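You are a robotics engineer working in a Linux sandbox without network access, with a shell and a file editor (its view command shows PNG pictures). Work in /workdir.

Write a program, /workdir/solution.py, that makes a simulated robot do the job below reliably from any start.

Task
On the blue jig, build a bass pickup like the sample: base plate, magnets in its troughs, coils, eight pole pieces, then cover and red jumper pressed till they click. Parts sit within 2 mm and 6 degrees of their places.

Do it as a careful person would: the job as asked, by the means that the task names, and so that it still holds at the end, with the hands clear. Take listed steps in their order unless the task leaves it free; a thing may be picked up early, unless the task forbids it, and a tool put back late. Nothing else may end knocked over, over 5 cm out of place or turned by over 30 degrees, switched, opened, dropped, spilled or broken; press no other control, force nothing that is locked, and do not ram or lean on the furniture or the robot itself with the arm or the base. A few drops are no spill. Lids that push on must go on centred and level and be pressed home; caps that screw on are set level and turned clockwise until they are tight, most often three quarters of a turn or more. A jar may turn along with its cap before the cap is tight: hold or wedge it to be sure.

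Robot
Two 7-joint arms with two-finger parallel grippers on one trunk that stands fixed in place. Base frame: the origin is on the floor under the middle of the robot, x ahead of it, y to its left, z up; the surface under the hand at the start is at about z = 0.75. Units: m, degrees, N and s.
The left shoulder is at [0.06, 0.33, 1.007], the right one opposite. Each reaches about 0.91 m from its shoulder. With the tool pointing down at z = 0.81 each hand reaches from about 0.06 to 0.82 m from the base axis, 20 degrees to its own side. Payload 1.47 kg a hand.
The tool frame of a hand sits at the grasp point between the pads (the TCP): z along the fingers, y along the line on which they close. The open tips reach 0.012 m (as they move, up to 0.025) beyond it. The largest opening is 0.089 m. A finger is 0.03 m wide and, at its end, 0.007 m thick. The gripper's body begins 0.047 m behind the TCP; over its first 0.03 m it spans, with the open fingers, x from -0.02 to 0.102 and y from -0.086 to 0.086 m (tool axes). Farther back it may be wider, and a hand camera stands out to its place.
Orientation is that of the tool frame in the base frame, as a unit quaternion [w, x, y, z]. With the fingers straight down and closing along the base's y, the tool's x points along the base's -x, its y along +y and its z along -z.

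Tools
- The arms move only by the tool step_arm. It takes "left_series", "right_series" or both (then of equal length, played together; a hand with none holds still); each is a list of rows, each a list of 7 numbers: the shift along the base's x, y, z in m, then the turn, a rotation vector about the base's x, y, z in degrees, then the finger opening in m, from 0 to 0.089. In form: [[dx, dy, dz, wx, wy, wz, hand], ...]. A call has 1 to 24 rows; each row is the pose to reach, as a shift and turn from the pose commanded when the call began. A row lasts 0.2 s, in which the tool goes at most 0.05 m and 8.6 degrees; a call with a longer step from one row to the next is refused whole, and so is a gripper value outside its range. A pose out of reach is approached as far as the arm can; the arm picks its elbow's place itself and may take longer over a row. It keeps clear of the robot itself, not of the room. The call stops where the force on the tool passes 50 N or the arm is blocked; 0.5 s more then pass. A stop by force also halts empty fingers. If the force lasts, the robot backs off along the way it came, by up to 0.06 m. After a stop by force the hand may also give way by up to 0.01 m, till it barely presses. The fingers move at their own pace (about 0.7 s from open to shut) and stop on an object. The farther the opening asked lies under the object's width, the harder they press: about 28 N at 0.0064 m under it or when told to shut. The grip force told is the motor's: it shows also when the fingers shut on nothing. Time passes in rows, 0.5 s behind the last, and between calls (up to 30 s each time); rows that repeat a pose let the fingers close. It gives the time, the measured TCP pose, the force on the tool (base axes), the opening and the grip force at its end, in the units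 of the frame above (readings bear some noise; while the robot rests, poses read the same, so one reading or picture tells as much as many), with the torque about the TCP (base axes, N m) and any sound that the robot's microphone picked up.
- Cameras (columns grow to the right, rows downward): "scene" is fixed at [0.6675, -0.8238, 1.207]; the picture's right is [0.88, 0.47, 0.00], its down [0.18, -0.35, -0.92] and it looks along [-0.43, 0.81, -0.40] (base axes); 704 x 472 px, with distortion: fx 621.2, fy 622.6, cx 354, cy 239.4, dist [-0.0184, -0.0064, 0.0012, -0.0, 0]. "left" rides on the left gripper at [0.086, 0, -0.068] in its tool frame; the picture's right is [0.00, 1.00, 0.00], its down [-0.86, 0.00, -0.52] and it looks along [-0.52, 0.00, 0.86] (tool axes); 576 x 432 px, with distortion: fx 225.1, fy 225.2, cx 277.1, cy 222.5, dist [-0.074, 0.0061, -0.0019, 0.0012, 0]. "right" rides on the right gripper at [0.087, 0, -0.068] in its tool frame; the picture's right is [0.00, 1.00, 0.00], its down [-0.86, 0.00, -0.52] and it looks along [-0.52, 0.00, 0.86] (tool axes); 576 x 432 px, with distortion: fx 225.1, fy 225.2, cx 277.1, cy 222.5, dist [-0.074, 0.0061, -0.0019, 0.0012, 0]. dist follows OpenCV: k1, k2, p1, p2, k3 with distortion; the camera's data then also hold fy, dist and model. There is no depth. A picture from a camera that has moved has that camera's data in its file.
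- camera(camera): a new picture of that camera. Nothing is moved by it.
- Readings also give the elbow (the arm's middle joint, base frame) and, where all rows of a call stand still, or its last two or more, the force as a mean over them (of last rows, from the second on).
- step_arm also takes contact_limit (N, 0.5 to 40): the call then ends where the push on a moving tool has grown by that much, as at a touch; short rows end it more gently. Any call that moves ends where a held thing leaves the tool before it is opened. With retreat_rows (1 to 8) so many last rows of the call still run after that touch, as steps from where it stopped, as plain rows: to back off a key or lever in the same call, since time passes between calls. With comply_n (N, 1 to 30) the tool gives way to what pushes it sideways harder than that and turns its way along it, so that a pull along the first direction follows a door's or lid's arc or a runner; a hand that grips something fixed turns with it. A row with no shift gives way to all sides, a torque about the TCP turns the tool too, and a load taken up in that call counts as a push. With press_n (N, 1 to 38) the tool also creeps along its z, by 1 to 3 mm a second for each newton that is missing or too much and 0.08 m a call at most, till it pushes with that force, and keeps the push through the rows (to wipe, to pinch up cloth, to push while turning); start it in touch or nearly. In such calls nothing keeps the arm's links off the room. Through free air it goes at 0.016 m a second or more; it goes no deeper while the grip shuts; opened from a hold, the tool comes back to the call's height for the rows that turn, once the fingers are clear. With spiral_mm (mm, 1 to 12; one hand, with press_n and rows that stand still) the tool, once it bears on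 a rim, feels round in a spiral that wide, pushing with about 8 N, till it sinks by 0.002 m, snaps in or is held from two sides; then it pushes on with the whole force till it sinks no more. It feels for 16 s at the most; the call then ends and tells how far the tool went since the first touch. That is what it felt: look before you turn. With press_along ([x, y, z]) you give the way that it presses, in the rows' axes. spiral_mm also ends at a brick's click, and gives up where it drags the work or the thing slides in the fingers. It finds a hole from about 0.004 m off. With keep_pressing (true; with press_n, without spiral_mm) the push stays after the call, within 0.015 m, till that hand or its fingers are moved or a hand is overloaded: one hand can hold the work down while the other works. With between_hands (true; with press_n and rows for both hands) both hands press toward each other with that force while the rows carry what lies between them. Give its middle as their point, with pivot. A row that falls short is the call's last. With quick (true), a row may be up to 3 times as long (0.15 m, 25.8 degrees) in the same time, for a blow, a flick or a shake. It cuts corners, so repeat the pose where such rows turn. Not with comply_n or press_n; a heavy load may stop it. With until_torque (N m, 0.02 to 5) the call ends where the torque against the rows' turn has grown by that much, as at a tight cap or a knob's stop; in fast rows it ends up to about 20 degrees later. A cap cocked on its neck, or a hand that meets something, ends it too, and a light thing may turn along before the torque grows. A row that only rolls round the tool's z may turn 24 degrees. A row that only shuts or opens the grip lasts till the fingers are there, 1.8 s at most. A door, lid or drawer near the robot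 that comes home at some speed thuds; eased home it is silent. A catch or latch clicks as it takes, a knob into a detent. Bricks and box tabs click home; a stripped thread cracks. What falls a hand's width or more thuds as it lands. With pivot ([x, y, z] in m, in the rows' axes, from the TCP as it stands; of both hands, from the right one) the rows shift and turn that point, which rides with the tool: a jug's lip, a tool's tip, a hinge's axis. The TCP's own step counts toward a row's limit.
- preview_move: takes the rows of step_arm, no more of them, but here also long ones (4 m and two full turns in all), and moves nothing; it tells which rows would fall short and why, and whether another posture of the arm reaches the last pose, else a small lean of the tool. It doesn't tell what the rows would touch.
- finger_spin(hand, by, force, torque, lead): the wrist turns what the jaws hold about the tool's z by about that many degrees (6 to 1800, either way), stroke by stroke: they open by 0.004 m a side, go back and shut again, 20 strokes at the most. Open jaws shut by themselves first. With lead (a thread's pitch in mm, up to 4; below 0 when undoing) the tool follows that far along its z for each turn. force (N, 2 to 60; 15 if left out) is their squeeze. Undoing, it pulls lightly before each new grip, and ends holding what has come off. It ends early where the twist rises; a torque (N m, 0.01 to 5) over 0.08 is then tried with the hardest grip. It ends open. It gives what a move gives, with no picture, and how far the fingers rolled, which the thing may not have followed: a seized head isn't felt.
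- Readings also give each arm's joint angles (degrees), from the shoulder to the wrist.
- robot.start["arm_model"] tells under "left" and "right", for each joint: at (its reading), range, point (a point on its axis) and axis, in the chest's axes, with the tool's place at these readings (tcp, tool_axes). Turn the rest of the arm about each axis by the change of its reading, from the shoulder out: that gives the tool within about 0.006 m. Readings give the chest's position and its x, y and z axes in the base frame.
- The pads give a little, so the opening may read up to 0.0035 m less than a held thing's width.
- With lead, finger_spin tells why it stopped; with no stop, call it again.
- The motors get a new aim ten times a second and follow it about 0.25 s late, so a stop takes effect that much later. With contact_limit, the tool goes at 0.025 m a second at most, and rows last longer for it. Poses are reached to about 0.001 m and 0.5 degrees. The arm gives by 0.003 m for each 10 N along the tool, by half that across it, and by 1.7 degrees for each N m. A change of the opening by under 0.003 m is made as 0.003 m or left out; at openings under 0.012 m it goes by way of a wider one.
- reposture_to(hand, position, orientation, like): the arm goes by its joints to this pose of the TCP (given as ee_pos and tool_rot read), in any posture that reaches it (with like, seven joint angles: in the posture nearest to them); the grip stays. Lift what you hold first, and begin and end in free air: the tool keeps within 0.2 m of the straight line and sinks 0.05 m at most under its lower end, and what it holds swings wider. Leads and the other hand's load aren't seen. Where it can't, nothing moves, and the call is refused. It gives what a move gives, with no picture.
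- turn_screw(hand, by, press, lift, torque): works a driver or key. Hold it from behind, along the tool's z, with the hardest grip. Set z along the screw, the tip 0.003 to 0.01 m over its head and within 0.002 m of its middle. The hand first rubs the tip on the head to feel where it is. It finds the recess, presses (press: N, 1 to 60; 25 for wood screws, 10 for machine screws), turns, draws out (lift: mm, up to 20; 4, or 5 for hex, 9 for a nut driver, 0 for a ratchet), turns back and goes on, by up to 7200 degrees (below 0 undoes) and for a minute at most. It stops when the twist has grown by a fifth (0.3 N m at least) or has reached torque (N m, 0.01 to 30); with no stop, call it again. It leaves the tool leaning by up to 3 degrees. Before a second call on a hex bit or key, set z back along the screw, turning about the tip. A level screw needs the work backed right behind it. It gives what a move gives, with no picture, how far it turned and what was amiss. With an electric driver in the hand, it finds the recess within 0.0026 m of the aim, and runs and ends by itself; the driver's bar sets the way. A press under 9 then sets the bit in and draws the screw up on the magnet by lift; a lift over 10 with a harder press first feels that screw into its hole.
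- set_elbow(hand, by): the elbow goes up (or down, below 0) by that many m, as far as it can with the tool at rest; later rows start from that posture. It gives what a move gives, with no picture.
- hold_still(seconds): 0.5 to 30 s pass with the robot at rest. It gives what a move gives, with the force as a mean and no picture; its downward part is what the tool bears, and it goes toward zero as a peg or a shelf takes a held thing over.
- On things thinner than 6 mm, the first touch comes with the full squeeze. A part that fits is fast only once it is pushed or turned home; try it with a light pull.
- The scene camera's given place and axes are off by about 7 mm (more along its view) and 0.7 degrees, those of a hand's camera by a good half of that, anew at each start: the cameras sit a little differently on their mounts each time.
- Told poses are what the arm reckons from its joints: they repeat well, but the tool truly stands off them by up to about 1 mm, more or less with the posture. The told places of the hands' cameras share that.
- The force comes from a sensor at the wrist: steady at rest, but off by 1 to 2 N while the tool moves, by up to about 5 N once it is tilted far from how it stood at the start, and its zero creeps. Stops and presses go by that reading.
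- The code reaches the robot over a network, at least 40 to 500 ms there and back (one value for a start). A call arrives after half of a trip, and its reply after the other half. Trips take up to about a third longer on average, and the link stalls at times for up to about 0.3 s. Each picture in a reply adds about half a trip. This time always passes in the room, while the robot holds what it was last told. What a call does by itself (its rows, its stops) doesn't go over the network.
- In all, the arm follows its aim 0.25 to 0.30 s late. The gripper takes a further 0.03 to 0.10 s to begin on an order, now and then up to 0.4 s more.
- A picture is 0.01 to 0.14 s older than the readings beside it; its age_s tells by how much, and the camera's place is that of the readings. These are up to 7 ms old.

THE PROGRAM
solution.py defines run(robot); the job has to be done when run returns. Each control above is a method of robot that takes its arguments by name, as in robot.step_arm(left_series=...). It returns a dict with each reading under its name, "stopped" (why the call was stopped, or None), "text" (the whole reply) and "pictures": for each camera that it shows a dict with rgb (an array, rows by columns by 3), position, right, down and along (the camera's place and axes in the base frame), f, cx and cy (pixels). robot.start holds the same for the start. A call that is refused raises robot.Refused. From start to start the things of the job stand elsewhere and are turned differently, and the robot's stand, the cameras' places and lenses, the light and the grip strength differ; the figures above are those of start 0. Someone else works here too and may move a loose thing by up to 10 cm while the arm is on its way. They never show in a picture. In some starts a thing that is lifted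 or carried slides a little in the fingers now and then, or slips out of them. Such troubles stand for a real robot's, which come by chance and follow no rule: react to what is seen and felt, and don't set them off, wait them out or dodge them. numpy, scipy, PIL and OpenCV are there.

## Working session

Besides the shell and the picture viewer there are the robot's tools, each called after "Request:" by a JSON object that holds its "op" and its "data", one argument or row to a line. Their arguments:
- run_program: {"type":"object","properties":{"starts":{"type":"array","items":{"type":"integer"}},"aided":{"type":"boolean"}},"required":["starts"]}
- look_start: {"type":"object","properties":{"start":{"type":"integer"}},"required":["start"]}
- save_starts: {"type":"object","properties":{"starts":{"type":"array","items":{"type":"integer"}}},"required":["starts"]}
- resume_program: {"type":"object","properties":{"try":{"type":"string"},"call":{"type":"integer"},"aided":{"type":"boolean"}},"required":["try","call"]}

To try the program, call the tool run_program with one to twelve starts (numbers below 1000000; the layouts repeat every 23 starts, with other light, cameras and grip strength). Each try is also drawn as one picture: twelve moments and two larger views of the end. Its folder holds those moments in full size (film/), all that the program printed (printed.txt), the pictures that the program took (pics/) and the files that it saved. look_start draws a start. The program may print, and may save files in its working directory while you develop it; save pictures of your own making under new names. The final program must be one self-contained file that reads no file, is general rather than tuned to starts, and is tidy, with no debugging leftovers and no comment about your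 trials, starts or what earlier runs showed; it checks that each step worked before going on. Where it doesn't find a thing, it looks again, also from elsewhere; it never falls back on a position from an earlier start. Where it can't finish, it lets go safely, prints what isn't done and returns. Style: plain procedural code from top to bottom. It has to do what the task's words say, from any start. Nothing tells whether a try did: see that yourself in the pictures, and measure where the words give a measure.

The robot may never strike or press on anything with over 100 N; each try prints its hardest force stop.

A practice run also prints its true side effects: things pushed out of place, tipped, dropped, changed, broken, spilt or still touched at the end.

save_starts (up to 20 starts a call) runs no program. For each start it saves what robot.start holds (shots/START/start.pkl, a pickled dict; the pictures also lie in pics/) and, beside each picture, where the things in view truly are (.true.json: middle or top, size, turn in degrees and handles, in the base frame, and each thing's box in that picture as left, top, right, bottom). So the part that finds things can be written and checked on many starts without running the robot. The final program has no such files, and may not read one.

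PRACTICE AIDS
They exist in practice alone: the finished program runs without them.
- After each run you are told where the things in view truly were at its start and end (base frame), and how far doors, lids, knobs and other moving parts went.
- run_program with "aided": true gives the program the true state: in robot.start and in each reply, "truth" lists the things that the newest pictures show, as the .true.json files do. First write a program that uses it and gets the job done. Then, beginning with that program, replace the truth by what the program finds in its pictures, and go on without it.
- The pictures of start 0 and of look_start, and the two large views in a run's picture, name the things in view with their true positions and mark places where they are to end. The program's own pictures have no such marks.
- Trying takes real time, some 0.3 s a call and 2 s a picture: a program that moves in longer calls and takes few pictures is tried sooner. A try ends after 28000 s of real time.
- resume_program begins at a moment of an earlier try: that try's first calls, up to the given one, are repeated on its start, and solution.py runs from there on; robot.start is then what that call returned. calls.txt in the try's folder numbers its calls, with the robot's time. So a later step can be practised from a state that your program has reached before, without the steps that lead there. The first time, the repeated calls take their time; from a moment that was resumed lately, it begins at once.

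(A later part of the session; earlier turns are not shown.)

```bash
cd /workdir && cat src/e_locate.py src/f_plan.py
```

```text
# ---------------------------------------------------------------- locating a loose part

def look_at(hand, point):
    """Two close views of a spot, from either side."""
    over = pointing_at(hand, point, 0.085, spare=0.02)
    poses = [drawn_in(hand, raised(over @ frame(y=side))) for side in (-0.04, 0.04)]
    views = []
    for pose in sorted(poses, key=lambda pose: apart(pose, state["aim"][hand])):
        travel(hand, pose, OPEN)
        views.append(take_view(hand))
    return views


def view_from(hand, eye, point):
    """A view of a spot with the camera near `eye`, or None if the arm cannot bring it there."""
    options = []
    for yaw in bearing(hand, point) + np.arange(-150, 151, 15):
        for tilt in range(-30, 46, 15):
            pose = hand_frame(eye, yaw, tilt) @ frame(*-CAMERA_PLACE)
            pose = drawn_in(hand, raised(pose))
            place = apply(pose, CAMERA_PLACE)
            off_axis = np.degrees(np.arccos(unit(point - place) @ pose[:3, :3] @ CAMERA_AXIS))
            if reachable(hand, pose, -MM) and off_axis < 22 and norm(place - eye) < 0.06:
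                options.append((norm(place - eye) * 3000 + off_axis + abs(tilt) + norm(turn_between(state["aim"][hand], pose)) / 4, pose))
    if not options:
        return None
    travel(hand, min(options, key=lambda entry: entry[0])[1], OPEN)
    return take_view(hand)


def refine(part, views, pose):
    """Fits a part found by its shade; one that lies about flat is set level."""
    small = is_small(part)
    starts = [pose @ frame(yaw=yaw) for yaw in (range(0, 180, 30) if part is LYING_JUMPER else [0])]
    leeway = (3, 3, 3, 0.01, 0.01, 0.01 if part["round"] else 12) if small else (3, 3, 4, part["size"][1] * 100, 5, 4)
    pose, share = max((fit(part["outline"], views, start, leeway, (4, 3, 2, 2) if small else (10, 6, 3, 2, 2)) for start in starts),
                      key=lambda entry: entry[1])
    if np.abs(pose[2, :2]) @ part["size"][:2] / 2 < 0.0025:
        base = min((TABLE, TABLE + 0.009, TABLE + 0.012, TABLE + JIG_TOP), key=lambda z: abs(z - pose[2, 3]))
        base = base if abs(base - pose[2, 3]) < 0.0025 else pose[2, 3]
        pose, share = fit(part["outline"], views, level(pose, base), (1, 1, 0.6, 0.01, 0.01, leeway[5] / 3), (2, 2))
    return pose, share


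def terminal_first(views, pose):
    """Turns the plate's frame so that the grey washer of the terminal lies where the drawing has it."""
    washer = TERMINAL + circle(3.6) * MM
    turns = [pose, pose @ frame(yaw=180)]
    greyness = [min([mean_at([view], apply(turn, washer), lambda view: share_of(view, SILVER)) for view in views
                     if visible(view, apply(turn, washer)).mean() > 0.7] or [0.2]) for turn in turns]
    return turns[int(np.argmax(greyness))]


def hollowness(view, end):
    """How dark the middle of an end of the jumper is against its rim: near 1 at the closed end."""
    hole, wall = (mean_at([view], apply(end, circle(radius) * MM), lambda view: colours(view)[..., 0]) for radius in (0.8, 4.2))
    return hole / max(wall, 1)


def closed_end_first(hand, pose):
    """Looks into the lying jumper's ends and turns its frame so that the open one is toward -x; None if it cannot tell."""
    turns, hollows = [pose, pose @ frame(yaw=180)], [None, None]
    for k in np.argsort([apart(turn @ frame(-0.1), state["aim"][hand]) for turn in turns]):
        view = view_from(hand, apply(turns[k], [-0.11, 0, 0.135]), apply(pose, [0, 0, 0.006]))
        if view is not None:
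            seen, _ = fit(LYING_JUMPER["outline"], [view], turns[k], (2, 2, 0.3, 0.01, 0.01, 4), (4, 3, 2))
            hollows[k] = hollowness(view, seen @ LYING_JUMPER["upright"])
            if hollows[k] < 0.6:
                break
    return None if hollows == [None, None] else turns[int(np.argmin([0.8 if value is None else value for value in hollows]))]


def misses_at(pose):
    """How often the hand has come away empty from a place."""
    return sum(apart(pose, other) < 0.008 for other in state["missed"])


def on_jig(point):
    return beyond(JIG, apply(inverse(state["bench"]), point)) < 0.012


def loose(part, pose):
    """Whether a sighting is none of the things that stay where they are, nor one that the hand has missed time and again."""
    for fixture, place, _ in state["fixtures"]:
        inside = beyond(fixture, apply(inverse(place), pose[:3, 3])) < 0
        if fixture["name"] == part["name"]:
            if inside and (is_small(part) or abs(pose[:3, 0] @ place[:3, 0]) > 0.99):
                return False
        elif inside and (fixture is STAND or (fixture is PIN and is_small(part))):
            return False
    return misses_at(pose) < 3


def spills_over(part, views, pose):
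    """How much of the band round a part has its shade too, as it would on a larger thing of that colour."""
    bands = [silhouette(view, *body(part, pose, 0.005)) & ~silhouette(view, *body(part, pose, 0.0015)) for view in views]
    return max(share_of(view, *part["shades"])[band].sum() / max(band.sum(), 1) for view, band in zip(views, bands))


def leads(kinds, views, centre, half_length, half_width, bases=None):
    """Loose parts of some kinds that the views may show, as (score, part, pose)."""
    found = [(score, part, pose) for part in kinds for score, pose in search(part, views, centre, half_length, half_width, bases)]
    return sorted([entry for entry in found if loose(*entry[1:])], key=lambda entry: -entry[0])


def credibility(part, views, pose, score, share):
    """Rates a fit by its scores for shade and for edges: 2 for a loose part whose pose is known, 1 for one that
    seems to lean on something, 0 for anything else."""
    if not loose(part, pose) or (part["shades"][0] is RED and spills_over(part, views, pose) > 0.08):
        return 0
    if part is LYING_POLE:
        return 2 * (score > 0.7)
    if share > 0.42 and score + share > 1.12 and slant(pose) < 25:
        return 2
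    return int(not is_small(part) and score > 0.55 and score + share > 0.95)


def best_sighting(kinds, views, point, lost):
    """The likeliest loose part round a spot, as (kind, pose, whether the pose is sure), or None.

    An unsure one counts only near the place where a part was `lost`; on the jig, where it is in the way, it comes first.
    """
    reach, ranked = 0.05 + kinds[0]["size"][0], []
    bases = (0, 6, 12, 17, 22, 28, 36) if beyond(JIG, apply(inverse(state["bench"]), point)) < 0.05 else (0, 6, 12)
    for score, part, pose in leads(kinds, views, frame(*point), reach, reach, bases if len(views) > 1 else None)[:4]:
        pose, share = refine(part, views, pose)
        rating = credibility(part, views, pose, score, share)
        if rating == 2 or (rating and lost is not None and norm(pose[:2, 3] - lost[:2]) < 0.13):
            merit = score + (0.7 if part is LYING_POLE else share) - 6 * norm(pose[:2, 3] - point[:2])
            ranked.append(((on_jig(pose[:3, 3]), rating, merit), part, pose, rating == 2))
    return max(ranked, key=lambda entry: entry[0])[1:] if ranked else None


def inspect(kinds, point, lost):
    """Looks closely at a spot; a small part may show from one side only. Returns what `best_sighting` does."""
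    hand = nearer_hand(point)
    views = look_at(hand, point)
    state["tried"].append(point)
    groups = [views] + [[view] for view in views] * is_small(kinds[0])
    found = next(filter(None, (best_sighting(kinds, group, point, lost) for group in groups)), None)
    if found is None:
        carve(views, point, 0.1)
        return None
    part, pose, sure = found
    state["tried"].append(pose[:3, 3])
    carve(views, pose[:3, 3], 0.1, without=body(part, pose @ frame(z=0.002 * (part is PLATE)), 0.002))
    underside = plan_grid(pose, *(part["size"][:2] / 2 - 0.002), CELL / 2)
    state["heights"][cells(underside)] = np.where(underside[..., 2] > TABLE + 0.004, underside[..., 2] - TABLE, 0)
    if part is PLATE:
        pose = terminal_first(views, pose)
    if part is JUMPER and max(hollowness(view, pose @ frame(z=part["size"][2])) for view in views) < 0.7:
        part = UPTURNED_JUMPER
    if part is LYING_JUMPER:
        pose = closed_end_first(hand, pose)
    return None if pose is None else (part, pose, sure)


def untried(found):
    return [pose[:3, 3] for _, _, pose in found if all(norm(pose[:2, 3] - point[:2]) > 0.012 for point in state["tried"])]


def survey_leads(kinds, surveys):
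    """The spots that are worth a close look; the more surveys it has taken, the fainter they may be."""
    found = leads(kinds, state["survey"], state["bench"], *((0.58, 0.27) if surveys else (0.49, 0.205)))
    spots = untried([entry for entry in found if entry[0] > 0.66 - 0.1 * surveys])[:3]
    if surveys and is_small(kinds[0]):
        found = [entry for view in state["survey"] for entry in leads(kinds, [view], view["tool"], 0.13, 0.13)]
        spots += untried(sorted([entry for entry in found if entry[0] > 0.7], key=lambda entry: -entry[0]))[:12]
    return spots


def locate(kinds, lost):
    """Finds a loose part: where it was last seen, if it was, then round about, then by new looks over the whole bench."""
    for surveys in range(3):
        if surveys:
            survey(wide=surveys > 1)
        first = [lost] * (lost is not None and not surveys)
        for point in first + survey_leads(kinds, surveys):
            if point is not lost and not untried([(0, None, frame(*point))]):
                continue
            result = inspect(kinds, point, lost)
            if result is None and not surveys:
                spots = [point + [x, y, 0] for x, y in ((-0.05, -0.07), (0.06, -0.07), (0.06, 0.07), (-0.05, 0.07))]
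                around = untried(leads(kinds, look_down_at(spots, 0.14), frame(*point), 0.2, 0.2))
                result = inspect(kinds, around[0], lost) if around else None
            if result is not None:
                return result
    return None


# ---------------------------------------------------------------- choosing grips
# A plan holds a hand, the tool's pose on the part at the pick (`take`) and once the fingers have shut (`grip`),
# the fingers' opening, and the tool's pose for setting the part down (`put`), or None if it goes on the jig.
# A plan with a `push` moves the shut fingers by that much from `take`.

RAISING_TILT = 55


def grip_on(part, yaw, tilt, floor, offset=0.0, inset=None):
    """The tool in a part's frame, with the pads `offset` toward the camera and their lowest corner `floor` above its underside."""
    depth, slope = part["size"][2] - floor, np.tan(np.radians(max(abs(tilt), 1)))
    if inset is None:
        inset = min(depth * (1 / slope - slope) / 3, 0.015)
    side = 1 if tilt >= 0 else -1
    corner = apply(frame(yaw=yaw), [offset - side * inset, 0, floor])
    return hand_frame(corner, yaw, tilt) @ frame(side * 0.015, 0, -tip_length(part["size"][int(yaw % 180 == 0)] - 0.002))


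def clash(tool, width, gap, ground=TABLE):
    """How many points of the hand would be inside things that stand higher than the ground under the part."""
    across = np.arange(width / 2 + 0.002, gap / 2 + 0.0105, 0.002)
    fingers = np.meshgrid(np.linspace(-0.017, 0.017, 10), np.r_[across, -across],
                          tip_length(width) - np.array([0, 0.005, 0.01, 0.016, 0.024, 0.034]))
    housing = [[x, y, z] for x, z in ((0.101, -0.068), (-0.022, -0.047), (-0.061, -0.1), (-0.13, -0.21))
               for y in np.linspace(-0.05, 0.05, 11)]
    points = apply(tool, np.vstack([np.reshape(fingers, (3, -1)).T, housing]))
    heights = heights_at(points)
    return float(np.sum((heights > ground - TABLE + 0.004) & (heights + MM > points[:, 2] - TABLE)))


def hindrance(plan, pose):
    """The cost of what stands in the way of a pick, and of its having failed before."""
    tool = pose @ plan["take"]
    failed = sum(hand == plan["hand"] and apart(tool, other) < 0.012 and norm(turn_between(tool, other)) < 10
                 for hand, other in state["failed"])
    return clash(tool, plan["width"], plan["gap"], pose[2, 3]) * (1 + len(state["failed"])) + 25 * failed


def opening_for(width, skew=0.0):
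    skew = np.radians(abs(skew))
    return min((width + 0.03 * np.sin(skew)) / np.cos(skew) + 0.009 + 0.01 * skew, OPEN)


def awkwardness(hand, tool):
    """A small cost for poses near the limits of the arm, or None beyond them."""
    span, roll = posture(hand, tool)
    if not (0.2 < span < FULL_STRETCH - 0.003 and roll > 4):
        return None
    return max(span - 0.625, 0) * 400 + max(40 - roll, 0) / 5


def spins(part):
    """The turns that leave a part the same."""
    return range(0, 360, 15) if part["round"] else (0,) if part is PLATE or part is LYING_JUMPER else (0, 180)


def final_grips(job):
    """The grips with which a hand can bring a part to its place, as (cost, hand, grip)."""
    part, grips = job["part"], []
    for hand in HANDS:
        for yaw in (0, 180):
            for tilt in (0, 8, -8, 12, -12, 17, -17):
                grip = grip_on(part, yaw, tilt, job["floor"], -job["offset"] if yaw else job["offset"])
                cost = awkwardness(hand, state["jig"][hand] @ job["place"] @ grip)
                if cost is not None:
                    grips.append((cost + abs(tilt) ** 1.5, hand, grip))
    least = min([cost for cost, _, _ in grips], default=0)
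    return [(cost - least, hand, grip) for cost, hand, grip in grips if cost < least + 25]


def crowding(pose, halves):
    """How many points of an area round a pose are taken up by things that stand higher than it."""
    return int(np.sum(heights_at(plan_grid(pose, *halves, 0.004)) > pose[2, 3] - TABLE + 0.004))


def pushes(part, pose, way, height, distance, climb=0.0):
    """Pushes of a part toward `way` in its frame, with the fingertips at a height on it; as (cost, plan), cheapest first."""
    base, plans = level(pose, pose[2, 3]) @ frame(yaw=way), []
    back = part["size"][:2] @ np.abs(frame(yaw=way * (not part["round"]))[:2, 0]) / 2
    tips = np.reshape(np.meshgrid([-0.015, 0.015], [-0.008, 0.008], tip_length(0) - np.arange(0, 0.02, MM)), (3, -1)).T
    for yaw in range(0, 360, 30):
        for tilt in (0, 20, 34, 48):
            tool = hand_frame([0, 0, 0], yaw, tilt)
            tool = shifted(tool, UP * (height - lowest(tool, 0.0)))
            points = apply(tool, tips)
            points = points[points[:, 2] < part["size"][2]]
            front = points[points[:, 0] > points[:, 0].max() - MM].mean(0)
            start = base @ shifted(tool, [-back - front[0] - 0.004, -front[1], -0.004 * climb])
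            shift = (base[:3, 0] + UP * climb) * (distance + 0.004)
            for hand in HANDS:
                strains = [awkwardness(hand, shifted(start, shift * share)) for share in (0, 1)]
                if None not in strains:
                    plan = {"hand": hand, "take": inverse(pose) @ start, "push": shift, "width": 0.0, "gap": 0.0}
                    blocked = hindrance(plan, pose) + clash(shifted(start, shift), 0.0, 0.0, pose[2, 3])
                    plans.append((sum(strains) + blocked + tilt / 3 + 8 * (yaw % 90 > 0), plan))
    return sorted(plans, key=lambda entry: entry[0])


def topplings(part, pose):
    """Pushes that tip over a part standing on a wrong side."""
    (length, width, height), plans = part["size"], []
    for way in range(0, 360, 45) if part["round"] else (90, 270):
        fallen = level(pose, pose[2, 3]) @ frame(yaw=way) @ frame((width + height) / 2)
        crowd = crowding(fallen, (height / 2, length / 2))
        plans += [(cost + 2 * crowd, plan) for cost, plan in pushes(part, pose, way, 0.58 * height, 1.2 * width + 0.002, 0.45)[:1]]
    return sorted(plans, key=lambda entry: entry[0])


def shoves(part, pose):
    """Pushes that bring a part out of a tight place."""
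    halves, plans = part["size"][:2] / 2, []
    for way in range(0, 360, 30 if part["size"][0] < 0.05 else 90):
        blocked = 0
        for distance in np.arange(0.01, 0.075, 0.01):
            moved = level(pose, pose[2, 3]) @ frame(yaw=way) @ frame(distance) @ frame(yaw=-way)
            blocked = max(blocked, crowding(moved, halves - 0.002))
            if distance > 0.015:
                crowd = 4 * blocked + crowding(moved, (0.018, halves[1] + 0.016))
                plans.append((crowd + 250 * distance, way, distance))
    plans = [(crowd + cost, plan) for crowd, way, distance in sorted(plans)[:12]
             for cost, plan in pushes(part, pose, way, 0.002, distance)[:1]]
    return sorted(plans, key=lambda entry: entry[0])


def next_steps(job, part, pose):
    """Moves that lead straight on: to the jig, or to the part's right side; as (cost, plan), cheapest first."""
    width, plans = part["size"][1], []
    if part["topples"]:
        return topplings(part, pose)
    if "upright" in part:
        grip = grip_on(part, 180, RAISING_TILT, 0.001, inset=part["corner"] - part["size"][0] / 2)
        grips = [(0, hand, grip) for hand in HANDS]
    else:
        grips = job["grips"]
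    for cost, hand, grip in grips:
        for spin in spins(part):
            take = frame(yaw=spin) @ grip
            strain = awkwardness(hand, pose @ take)
            if strain is not None:
                plan = {"hand": hand, "take": take, "grip": grip, "width": width, "gap": opening_for(width), "put": None}
                plans.append((cost + strain + hindrance(plan, pose) + 3 * (hand != state["busy"]), plan))
    return sorted(plans, key=lambda entry: entry[0])


def fetching_grips(part):
    """Grips that merely move a part, as (cost, take, grip, width, opening).

    The hand leans for reach, comes askew so that the part turns as the fingers shut, holds it by a mere end,
    or takes the plate by a pin.
    """
    long = part["size"][0] > 0.05
    floor = 0.004 if part["round"] else 0.0 if part is PLATE else 0.001
    skews = range(0, 180, 15) if part["round"] else range(-48, 49, 12) if long and part["size"][1] < 0.03 else (-12, 0, 12)
    for tilt in (0, 10, 20, 27, 34, 41, 48, 54, -10, -20, -30):
        for yaw in (0, 180) if part["round"] or part["size"][0] > 0.08 else (0, 90, 180, 270):
            width, span = part["size"][[1, 0] if yaw % 180 == 0 else [0, 1]]
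            offsets = [0.0] + [0.015, 0.03] * int(span > 0.05) + [span / 2 + 0.006] * int(tilt == 0 and span < 0.095)
            for offset in {sign * offset for offset in offsets for sign in (-1, 1)}:
                grip = grip_on(part, yaw, tilt, floor, offset)
                pivot = frame(yaw=yaw) @ frame(offset * (span > 0.05))
                for skew in skews if width < 0.06 else (0,):
                    askew = 0 if part["round"] else abs(skew)
                    cost = abs(tilt) / 2 + (askew + abs(offset) / MM / 2) * (3 if part is PLATE else 1) + 10 * (width > 0.06)
                    take = pivot @ frame(yaw=skew) @ inverse(pivot) @ grip
                    yield cost, take, grip, width, opening_for(width, askew)
                    if askew == 0:
                        yield cost + 10, take, grip, width, max(width + 0.004, 0.0125)
        for x, y in COIL_PINS if part is PLATE and tilt >= 0 else ():
            for yaw in (50, 70, 90, 110, 130, 230, 250, 270, 290, 310):
                grip = frame(x - np.sign(x) * MM, y) @ grip_on(PIN, yaw, tilt, 0.0052)
                yield 50 + tilt / 2 + abs(yaw % 180 - 90) / 2, grip, grip, 0.0024, 0.0125


def fetches(part, pose):
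    """The picks in reach that merely move a part, as (cost, plan), cheapest first."""
    plans = [(cost + strain, {"hand": hand, "take": take, "grip": grip, "width": width, "gap": gap})
             for cost, take, grip, width, gap in fetching_grips(part) for hand in HANDS
             if (strain := awkwardness(hand, pose @ take)) is not None]
    plans = sorted(plans, key=lambda entry: entry[0])[:600]
    return sorted([(cost + hindrance(plan, pose), plan) for cost, plan in plans], key=lambda entry: entry[0])


def free_spots(part, near):
    """Level poses where a part has bare table around it, the handiest first. The plate may also lie across the jig."""
    half = part["size"][:2] / 2 + (0.009 if part["size"][0] > 0.05 else 0.02)
    room = np.vstack([plan_grid(frame(), *halves, 0.006).reshape(-1, 3) for halves in (half, (0.02, part["size"][1] / 2 + 0.016))])
    table = plan_grid(state["bench"], 0.48, 0.16, 0.016).reshape(-1, 3)
    areas = [(table[heights_at(table) == 0], range(0, 180, 15), 0.004)]
    if part is PLATE:
        areas.append((plan_grid(state["bench"] @ frame(z=JIG_TOP), 0.008, 0.016, 0.008).reshape(-1, 3), (75, 90, 105), 0.016))
    spots = []
    for places, yaws, ground in areas:
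        for yaw in np.add(yaws, heading(state["bench"][:3, 0])):
            blocked = np.sum(heights_at(places[:, None] + apply(frame(yaw=yaw), room)) > ground, 1)
            costs = norm(places - near) * 50 + norm(places - state["bench"][:3, 3]) * 50 + blocked * 20
            spots += [(cost, place, yaw + turn) for cost, place in zip(costs[blocked < 2], places[blocked < 2]) for turn in (0, 180)]
    return [frame(*place, yaw=yaw) for _, place, yaw in sorted(spots, key=lambda entry: entry[0])[:4000]]


def best_put(job, part, plan, start, spots):
    """The cheapest way to set down what a plan holds so that the work can go on, as (cost, tool pose)."""
    hand, options = plan["hand"], []
    for rank, spot in enumerate(spots):
        put = spot @ plan["grip"]
        if plan.get("raises"):
            put = hand_frame(spot[:3, 3], heading(spot[:3, 0]), part["lean"])
            put = shifted(put, spot[:3, 3] - apply(put @ inverse(plan["grip"]), [0, 0, 0]))
            put = shifted(put, UP * (spot[2, 3] - lowest(put, plan["width"])))
        strain = awkwardness(hand, put)
        if strain is None or clash(put, plan["width"], plan["gap"], spot[2, 3]) > 2:
            continue
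        following = next_steps(job, job["part"] if plan.get("raises") else part, spot)
        if following:
            options.append((strain + following[0][0] + rank / 40 + norm(turn_between(start, put)) / 20, put))
        if len(options) > (6 if part["round"] or part["topples"] or plan.get("raises") else 40):
            break
    return min(options, key=lambda entry: entry[0]) if options else None


def choose(job, part, pose):
    """The best plan for a loose part, or None."""
    onward = next_steps(job, part, pose)
    if onward and onward[0][0] < 35 and "upright" not in part:
        return onward[0][1]
    if "upright" in part:
        choices, picks = [], [(cost, {**plan, "raises": True}) for cost, plan in onward[:2]]
    else:
        choices, picks = onward[:1], []
    spots, tried = free_spots(part, pose[:3, 3]), []
    for cost, plan in sorted(picks + [(cost + 30, plan) for cost, plan in fetches(part, pose)], key=lambda entry: entry[0]):
        if len(tried) > 8 or any(total < cost for total, _ in choices):
            break
        if not any(hand == plan["hand"] and np.allclose(grip[:3, :3], plan["grip"][:3, :3]) for hand, grip in tried):
            tried.append((plan["hand"], plan["grip"]))
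            found = best_put(job, part, plan, pose @ plan["take"], spots)
            if found is not None:
                choices.append((cost + found[0] / 2, {**plan, "put": found[1]}))
    if not choices or hindrance(min(choices, key=lambda entry: entry[0])[1], pose) > 40:
        choices += [(cost + 70, plan) for cost, plan in shoves(part, pose)[:1]]
    return min(choices, key=lambda entry: entry[0])[1] if choices else None
```

```bash
cd /workdir && cat src/g_act.py src/h_main.py
```

```text
# ---------------------------------------------------------------- picking up, setting down and seating

def settle(hand, goal):
    """Goes to a pose close by and takes out what the arm misses it by."""
    move(hand, goal, rest=2)
    for _ in range(2):
        miss = goal[:3, 3] - measured(hand)[:3, 3]
        if 0.45 * MM < norm(miss[:2]) < 0.003:
            move(hand, shifted(state["aim"][hand], 0.6 * miss), rest=1)


def lower(hand, height, limit=4):
    """Feels straight down to a height of the TCP. Returns how far above it the hand ended."""
    start = state["aim"][hand]
    drop = measured(hand)[2, 3] - height
    depths = np.r_[np.arange(0, drop - 0.007, 0.004)[1:], np.arange(max(drop - 0.007, MM), drop, MM), drop]
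    play(hand, [shifted(start, -UP * depth) for depth in depths], contact_limit=limit)
    return measured(hand)[2, 3] - height


def press(hand, force, poses=None):
    """Pushes down with a force, standing still or moving through some poses."""
    return play(hand, poses or [state["aim"][hand]] * 10, press_n=force, press_along=[0, 0, -1])


def latched():
    """Whether the last sound of a catch was its click, and not its coming loose."""
    return max(state["heard"].rfind("snap"), state["heard"].rfind("click")) > state["heard"].rfind("pop")


def press_home(hand, forces):
    """Pushes harder and harder until a catch clicks or the hand sinks away, then eases off."""
    height = measured(hand)[2, 3]
    for force in forces:
        if latched() or measured(hand)[2, 3] < height - 0.005 or press(hand, force):
            break
    press(hand, 2)


def wiggle(hand, goal, reach):
    """Slides a held part to and fro round its place under a light push, so that it drops in."""
    path = [(0, 0), (1, 0), (-1, 0), (-1, 0.45), (1, 0.45), (1, -0.45), (-1, -0.45), (0, 0)]
    centre = shifted(goal, UP * (state["aim"][hand][2, 3] - goal[2, 3]))
    along = np.cross(centre[:3, 1], UP)
    stops = [shifted(centre, reach * (x * along + y * centre[:3, 1])) for x, y in path]
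    poses = [pose for start, end in zip(stops, stops[1:]) for pose in rows_between(hand, start, end, 0.51 * reach)]
    press(hand, 4, stops[:1] * 2 + poses + stops[-1:] * 2)


def feel_top(hand, part, pose, grip):
    """Touches a part's top with the shut fingertips, held as in a grip. Returns how far above its expected height it is."""
    touching = pose @ shifted(grip, UP * (part["size"][2] - lowest(grip, 0.0)))
    set_fingers(hand, 0.0)
    move(hand, shifted(touching, UP * 0.009))
    return lower(hand, touching[2, 3] - 0.004, limit=3) - 0.004


def holding(hand, width):
    return finger_gap(hand) > max(width - 0.004, 0.0008)


def let_go(hand, width):
    set_fingers(hand, max(width + 0.0035, 0.0125))
    rise(hand, 0.022)


def pick(plan, part, pose):
    """Takes a part after a last look at it. Returns the tool's pose on the part, or None if the hand does not have it."""
    hand, width, flat = plan["hand"], plan["width"], slant(pose) < 1
    hover = drawn_in(hand, shifted(pose @ plan["take"], UP * (part["size"][2] + (0.022 if part is PLATE else 0.009))))
    stopped = travel(hand, hover, plan["gap"])
    if twisted(hand):
        stopped = travel(hand, hover, plan["gap"])
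    if stopped:
        return None
    tilt = 0.01 if flat else 0.5
    seen, share = fit(part["outline"], [take_view(hand)], pose, (1.5, 1.5, 0.2, tilt, tilt, 0.01 if part["round"] else 1.5), (5, 3, 2, 2))
    if share < (0.15 if part is LYING_POLE else 0.45) or apart(seen, pose) > 0.005:
        return None
    goal = seen @ plan["take"]
    if plan["put"] is None and (part is MAGNET or part is COIL):
        excess = feel_top(hand, part, seen, plan["take"])
        if abs(excess) > 0.003:
            return None
        goal[2, 3] += excess
        rise(hand, 0.004)
        set_fingers(hand, plan["gap"])
    move(hand, drawn_in(hand, shifted(goal, UP * (min(hover[2, 3] - 0.004, state["aim"][hand][2, 3]) - goal[2, 3]))))
    if flat and part is PLATE and width > 0.005:
        above_touch = lowest(goal, plan["gap"]) - seen[2, 3]
        if lower(hand, goal[2, 3] - above_touch - 0.004, limit=3) > 0.0068:
            return None
        goal[2, 3] = measured(hand)[2, 3] + above_touch
        move(hand, shifted(state["aim"][hand], UP * (above_touch + 0.0002)))
    elif lower(hand, goal[2, 3]) > 0.002:
        return None
    set_fingers(hand, 0.0)
    miss = inverse(goal) @ measured(hand)
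    if not holding(hand, width) or (plan["put"] is None and finger_gap(hand) > width + 0.003):
        return None
    if rise(hand, 0.012) or not holding(hand, width):
        return None
    return plan["grip"] @ frame(miss[0, 3], 0, miss[2, 3], pitch=turn_between(np.eye(4), miss)[1])


def push(plan, pose):
    """Pushes a part gently with the shut fingers."""
    hand, start = plan["hand"], pose @ plan["take"]
    if not travel(hand, drawn_in(hand, shifted(start, UP * 0.03)), 0.0):
        move(hand, shifted(start, UP * 0.022))
        if lower(hand, start[2, 3], limit=3) < 0.003:
            move(hand, shifted(state["aim"][hand], plan["push"]), step=0.004, rest=0, contact_limit=6)
        rise(hand, 0.025)


def set_down(hand, put, width):
    """Carries a part to a free spot and leaves it there."""
    if not carry(hand, shifted(put, UP * 0.012), 0.004 if width > 0.005 else 0.025):
        move(hand, shifted(put, UP * 0.008))
        lower(hand, put[2, 3] - 0.003, limit=3)
    let_go(hand, width)


def sight_jig(view, landmarks, blockers):
    """Where a view shows the jig, moved as far as the landmarks on it have shifted."""
    jig, _ = fit(JIG["outline"], [view], state["jig"][view["hand"]], (1.5, 1.5, 0.4, 0.15, 0.15, 0.4), (4, 3, 2), blockers)
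    return jig if landmarks is None else fit(landmarks, [view], jig, (0.7, 0.7, 0.01, 0.01, 0.01, 0.5), (4, 3, 2), blockers)[0]


def line_up(job, hand, grip):
    """Looks at the held part and at its place in one picture. Returns the tool's pose for that place."""
    part, view = job["part"], take_view(hand)
    expected, turn = view["tool"] @ inverse(grip), 0.02 if part["round"] else 1
    held, share = fit(part["outline"], [view], expected, (2, 0.5, 0.4 if part["round"] else 1.2, 0.3 * turn, 3 * turn, 0.6 * turn))
    if norm(turn_between(expected, held)) < 1.5 and abs(held[2, 3] - expected[2, 3]) < 0.0016:
        held, share = fit(part["outline"], [view], expected, (0.7, 0.4, 0.3, 0.1 * turn, 0.15 * turn, 0.4 * turn), (4, 3, 2))
    held = held if share > 0.4 else expected
    jig = sight_jig(view, job["landmarks"], [body(part, held, 0.002)])
    return level(jig, jig[2, 3]) @ job["place"] @ inverse(held) @ view["tool"]


def seat(job, hand, grip):
    """Brings a held part over its place and feels it in. Returns whether it went down.

    Where the fingertips let it enter only a little, it is first set on the edge, to feel it drop from there.
    """
    width, entry = job["part"]["size"][1], job["entry"]
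    goal = state["jig"][hand] @ job["place"] @ grip
    if carry(hand, shifted(goal, UP * job["hover"]), job["floor"]):
        return False
    state["heard"] = ""
    for reach in (0.0016, 0.0024, 0.0034):
        goal = line_up(job, hand, grip)
        if apart(goal, measured(hand)) > 0.003 or norm(turn_between(measured(hand), goal)) > 1.5:
            move(hand, shifted(goal, UP * job["hover"]), rest=2)
            goal = line_up(job, hand, grip)
        bottom = goal[2, 3] + max(0, state["jig"][hand][2, 3] + JIG_TOP + job["clear"] - lowest(goal, width - 0.002))
        edge_height = goal[2, 3] + entry
        aside = state["jig"][hand][:3, 1] * np.sign(job["place"][1, 3]) * 0.002 * (edge_height - bottom < 0.0035)
        settle(hand, shifted(goal, UP * (entry + 0.0025) + aside))
        centre = shifted(state["aim"][hand], -aside)
        lower(hand, bottom - 0.002)
        enough = measured(hand)[2, 3] - 0.0009 if aside.any() else bottom + min(0.45 * (edge_height - bottom), 0.004 if job["clicks"] else 0.003)
        if holding(hand, width) and measured(hand)[2, 3] > enough:
            wiggle(hand, centre, reach)
        if not holding(hand, width):
            return False
        if measured(hand)[2, 3] < enough:
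            if job["clicks"]:
                press_home(hand, (10, 14, 18, 22, 26))
            return True
        move(hand, shifted(state["aim"][hand], UP * (goal[2, 3] + job["hover"] - state["aim"][hand][2, 3])), step=0.01, rest=2)
    return False


def bedded(job, hand, grip):
    """Feels whether a part lies right down in its place, and slides it in with the fingertips where it does not."""
    place = state["jig"][hand] @ job["place"]
    for reach in (0.0016, 0.0026, 0.0036, None):
        down = feel_top(hand, job["part"], place, grip) < 0.0011
        if not down and reach:
            wiggle(hand, place @ grip, reach)
        rise(hand, 0.009)
        if down:
            return True
    return False


def push_home(job, hand):
    """Presses a part that sits in its place with the fingertips: the cover on both ends, the jumper on its top."""
    part = job["part"]
    gap, yaws = (0.07, (90, 270)) if part is COVER else (0.0, (0, 180))
    top = apply(state["jig"][hand] @ job["place"], [job["offset"], 0, part["size"][2]])
    for tilt in (0, 4, 8, 12):
        for yaw in np.add(yaws, heading((state["jig"][hand] @ job["place"])[:3, 0])):
            tool = hand_frame(top, yaw, tilt) @ frame(z=-tip_length(gap))
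            if awkwardness(hand, tool) is not None and not travel(hand, shifted(tool, UP * 0.012), gap):
                if lower(hand, tool[2, 3] - 0.004) > 0.001:
                    press_home(hand, (14, 20, 26, 32, 37))
                return rise(hand, 0.022)
    return None


def views_of_jig(hand, landmarks=None):
    """Two views of the work, their cameras' places corrected by where they show it."""
    jig = state["jig"][hand]
    return [{**view, "told": jig @ inverse(sight_jig(view, landmarks, ())) @ view["told"]}
            for view in look_at(hand, apply(jig, [0, 0, 0.02]))]


def sighted(part, place, views):
    """A part's pose on the jig if the views show it lying level in its place, else None."""
    expected, turn = state["jig"][views[0]["hand"]] @ place, 0.01 if part["round"] else 2
    pose, share = fit(part["outline"], views, expected, (2, 2, 2, turn / 2, turn, turn), (5, 3, 2, 2))
    miss = inverse(expected) @ pose
    roll, pitch, yaw = np.abs(turn_between(np.eye(4), miss))
    lift = miss[2, 3] + np.radians([pitch, roll]) @ part["size"][:2] / 2
    good = share > 0.4 and norm(miss[:2, 3]) < 0.003 and yaw < 3 and -0.003 < lift < (0.005 if part is MAGNET else 0.0036)
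    return place @ level(miss, 0) if good else None


def placed(job, hand, grip):
    """Checks a part that the hand has just left. Returns its pose on the jig, or None if it is not in its place."""
    part, place = job["part"], job["place"]
    if part is POLE:
        mouth = apply(state["jig"][hand] @ place, (circle(1.5) + 15 * UP) * MM)
        return place if mean_at([take_view(hand)], mouth, lambda view: colours(view)[..., 2]) > 50 else None
    return sighted(part, place, views_of_jig(hand)) if job["clicks"] or bedded(job, hand, grip) else None


def note_fitted(part, place):
    """Enters a part among the things that stay where they are."""
    pose = state["bench"] @ place
    state["fixtures"].append((part, pose, place[2, 3] + part["size"][2]))
    if part is PLATE:
        state["fixtures"] += [(PIN, pose @ frame(x, y), place[2, 3] + 0.012) for x, y in COIL_PINS + [TERMINAL[:2]]]


def install(job):
    """Finds a part, moves it until a hand can take it well, and puts it in its place. Returns its pose on the jig, or None."""
    kinds, hint = job["kinds"], None
    job["part"] = kinds[0]
    job["grips"] = final_grips(job)
    state["failed"], state["missed"] = [], []
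    for _ in range(14):
        found = locate(kinds, hint)
        if found is None and state["missed"]:
            hint, state["missed"] = state["missed"][-1][:3, 3], []
            continue
        if found is None:
            return None
        part, pose = found
        plan, hint = choose(job, part, pose), pose[:3, 3]
        if plan is None:
            return None
        hand, width = plan["hand"], plan["width"]
        if "push" in plan:
            push(plan, pose)
            state["failed"].append((hand, pose @ plan["take"]))
            hint = hint + plan["push"] * [1, 1, 0]
            continue
        grip = pick(plan, part, pose)
        if grip is None:
            state["failed"].append((hand, pose @ plan["take"]))
            state["missed"].append(pose)
            let_go(hand, plan["gap"] - 0.0035)
            continue
        if plan["put"] is not None:
            set_down(hand, plan["put"], width)
        elif seat(job, hand, grip):
            let_go(hand, width)
            place = placed(job, hand, grip)
            if place is not None and job["clicks"] and not latched():
                push_home(job, hand)
                place = placed(job, hand, grip) if latched() else None
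            if place is not None:
                note_fitted(part, place)
                return place
            hint = (state["bench"] @ job["place"])[:3, 3]
            continue
        elif holding(hand, width):
            aside = best_put(job, part, plan, state["aim"][hand], free_spots(part, hint))
            set_down(hand, pose @ plan["take"] if aside is None else aside[1], width)
        hint = level(measured(hand) @ inverse(grip))[:3, 3]
    return None


# ---------------------------------------------------------------- the job

def begin(robot):
    start = robot.start
    state.update(robot=robot, reading=start, heard="", busy=None, fixtures=[], missed=[], jig={})
    state["left"] = ["base plate", "magnets", "coils", "pole pieces", "cover", "red jumper"]
    state["shoulder"] = {hand: np.add(start["chest position"], start["arm_model"][hand]["point"][0]) for hand in HANDS}
    state["aim"] = {hand: measured(hand) for hand in HANDS}
    state["gap"] = {hand: OPEN for hand in HANDS}
    state["mount"] = {hand: np.eye(4) for hand in HANDS}
    state["gain"] = {hand: np.ones(3, np.float32) for hand in HANDS}
    state["heights"] = np.full(plan_grid(frame(), *BENCH, CELL).shape[:2], CLUTTER)


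def prepare():
    """Finds the jig, calibrates both hands on it and looks over the bench. Returns whether that worked."""
    for _ in range(3):
        jig = find_jig()
        for hand in HANDS:
            park(hand)
        if jig is not None and all(calibrate(hand, jig) for hand in HANDS):
            break
    else:
        return False
    jig = state["bench"] = level((state["jig"]["left"] + state["jig"]["right"]) / 2)
    survey()
    state["fixtures"] = [(PIN, jig @ frame(side * 0.056, -side * 0.013), 0.025) for side in (-1, 1)]
    for _, pose in search(SAMPLE, state["survey"], jig, *BENCH, least=0.3)[:1]:
        state["fixtures"].append((STAND, shifted(pose, -0.014 * jig[:3, 1]), 0.035))
    return True


def step(kinds, place, landmarks, floor, entry, clear=0.0, hover=None, clicks=False, offset=0.0):
    """One part to be fitted. Heights in mm: the fingertips hold it `floor` above its underside and stay `clear` above the jig;
    it begins to engage `entry` above its place."""
    return {"kinds": kinds, "place": place, "landmarks": landmarks, "floor": floor * MM, "entry": entry * MM, "clear": clear * MM,
            "hover": (hover or entry + 4) * MM, "clicks": clicks, "offset": offset * MM}


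def build():
    """Fits the parts in their order, and strikes each step off the list of those left."""
    left = state["left"]
    plate = install(step([PLATE], frame(z=JIG_TOP), None, floor=0, entry=8))
    if plate is None:
        return
    left.remove("base plate")

    landmarks = carried(plate, PLATE["outline"])
    for y in (11.25, -11.25):
        if install(step([MAGNET, SIDE_MAGNET], plate @ frame(0, y * MM, 2 * MM), landmarks, floor=1.6, entry=2, clear=4, hover=13)) is None:
            return
    left.remove("magnets")

    coils = []
    for y, floor, clear in ((11.5, 2, 7), (-11.5, 9.3, 20)):
        coils.append(install(step([COIL, SIDE_COIL], plate @ frame(0, y * MM, 7 * MM), landmarks, floor=floor, entry=5, clear=clear, hover=16)))
        if coils[-1] is None:
            return
    left.remove("coils")

    for coil in coils:
        for k, (x, _) in enumerate(BORES):
            marks = np.vstack([rim(box(45, 10.5), 13, WHITER), *(rim(circle(5.1, *bore), 13, -WHITER) for bore in BORES[k:])])
            if install(step([POLE, LYING_POLE], coil @ frame(x * MM), carried(coil, marks), floor=8, entry=13, clear=20, hover=21)) is None:
                return
    left.remove("pole pieces")

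    views = views_of_jig(state["busy"])
    coils = [coil if (seen := sighted(COIL, coil, views)) is None else seen for coil in coils]
    if install(step([COVER], level((coils[0] + coils[1]) / 2, JIG_TOP + 4.6 * MM), None, floor=5, entry=16, clear=4, hover=25, clicks=True)) is None:
        return
    left.remove("cover")

    if install(step([JUMPER, LYING_JUMPER], plate @ frame(*TERMINAL[:2], 5.5 * MM), landmarks, floor=5, entry=7.5, clear=4, hover=19.5, clicks=True, offset=8)) is None:
        return
    left.remove("red jumper")


def clear_away():
    """Sets down what a hand may still hold and takes both hands away from the work."""
    for hand in sorted(HANDS, key=lambda hand: hand != state["busy"]):
        if state["gap"][hand] == 0 and holding(hand, 0):
            lower(hand, TABLE + 0.012, limit=3)
            let_go(hand, finger_gap(hand))
        park(hand)


def run(robot):
    begin(robot)
    try:
        if prepare():
            build()
    except robot.Refused as refusal:
        print("The robot refused a move:", refusal)
    clear_away()
    print("Not done: " + ", ".join(state["left"]) + "." if state["left"] else "The pickup is built.")
```

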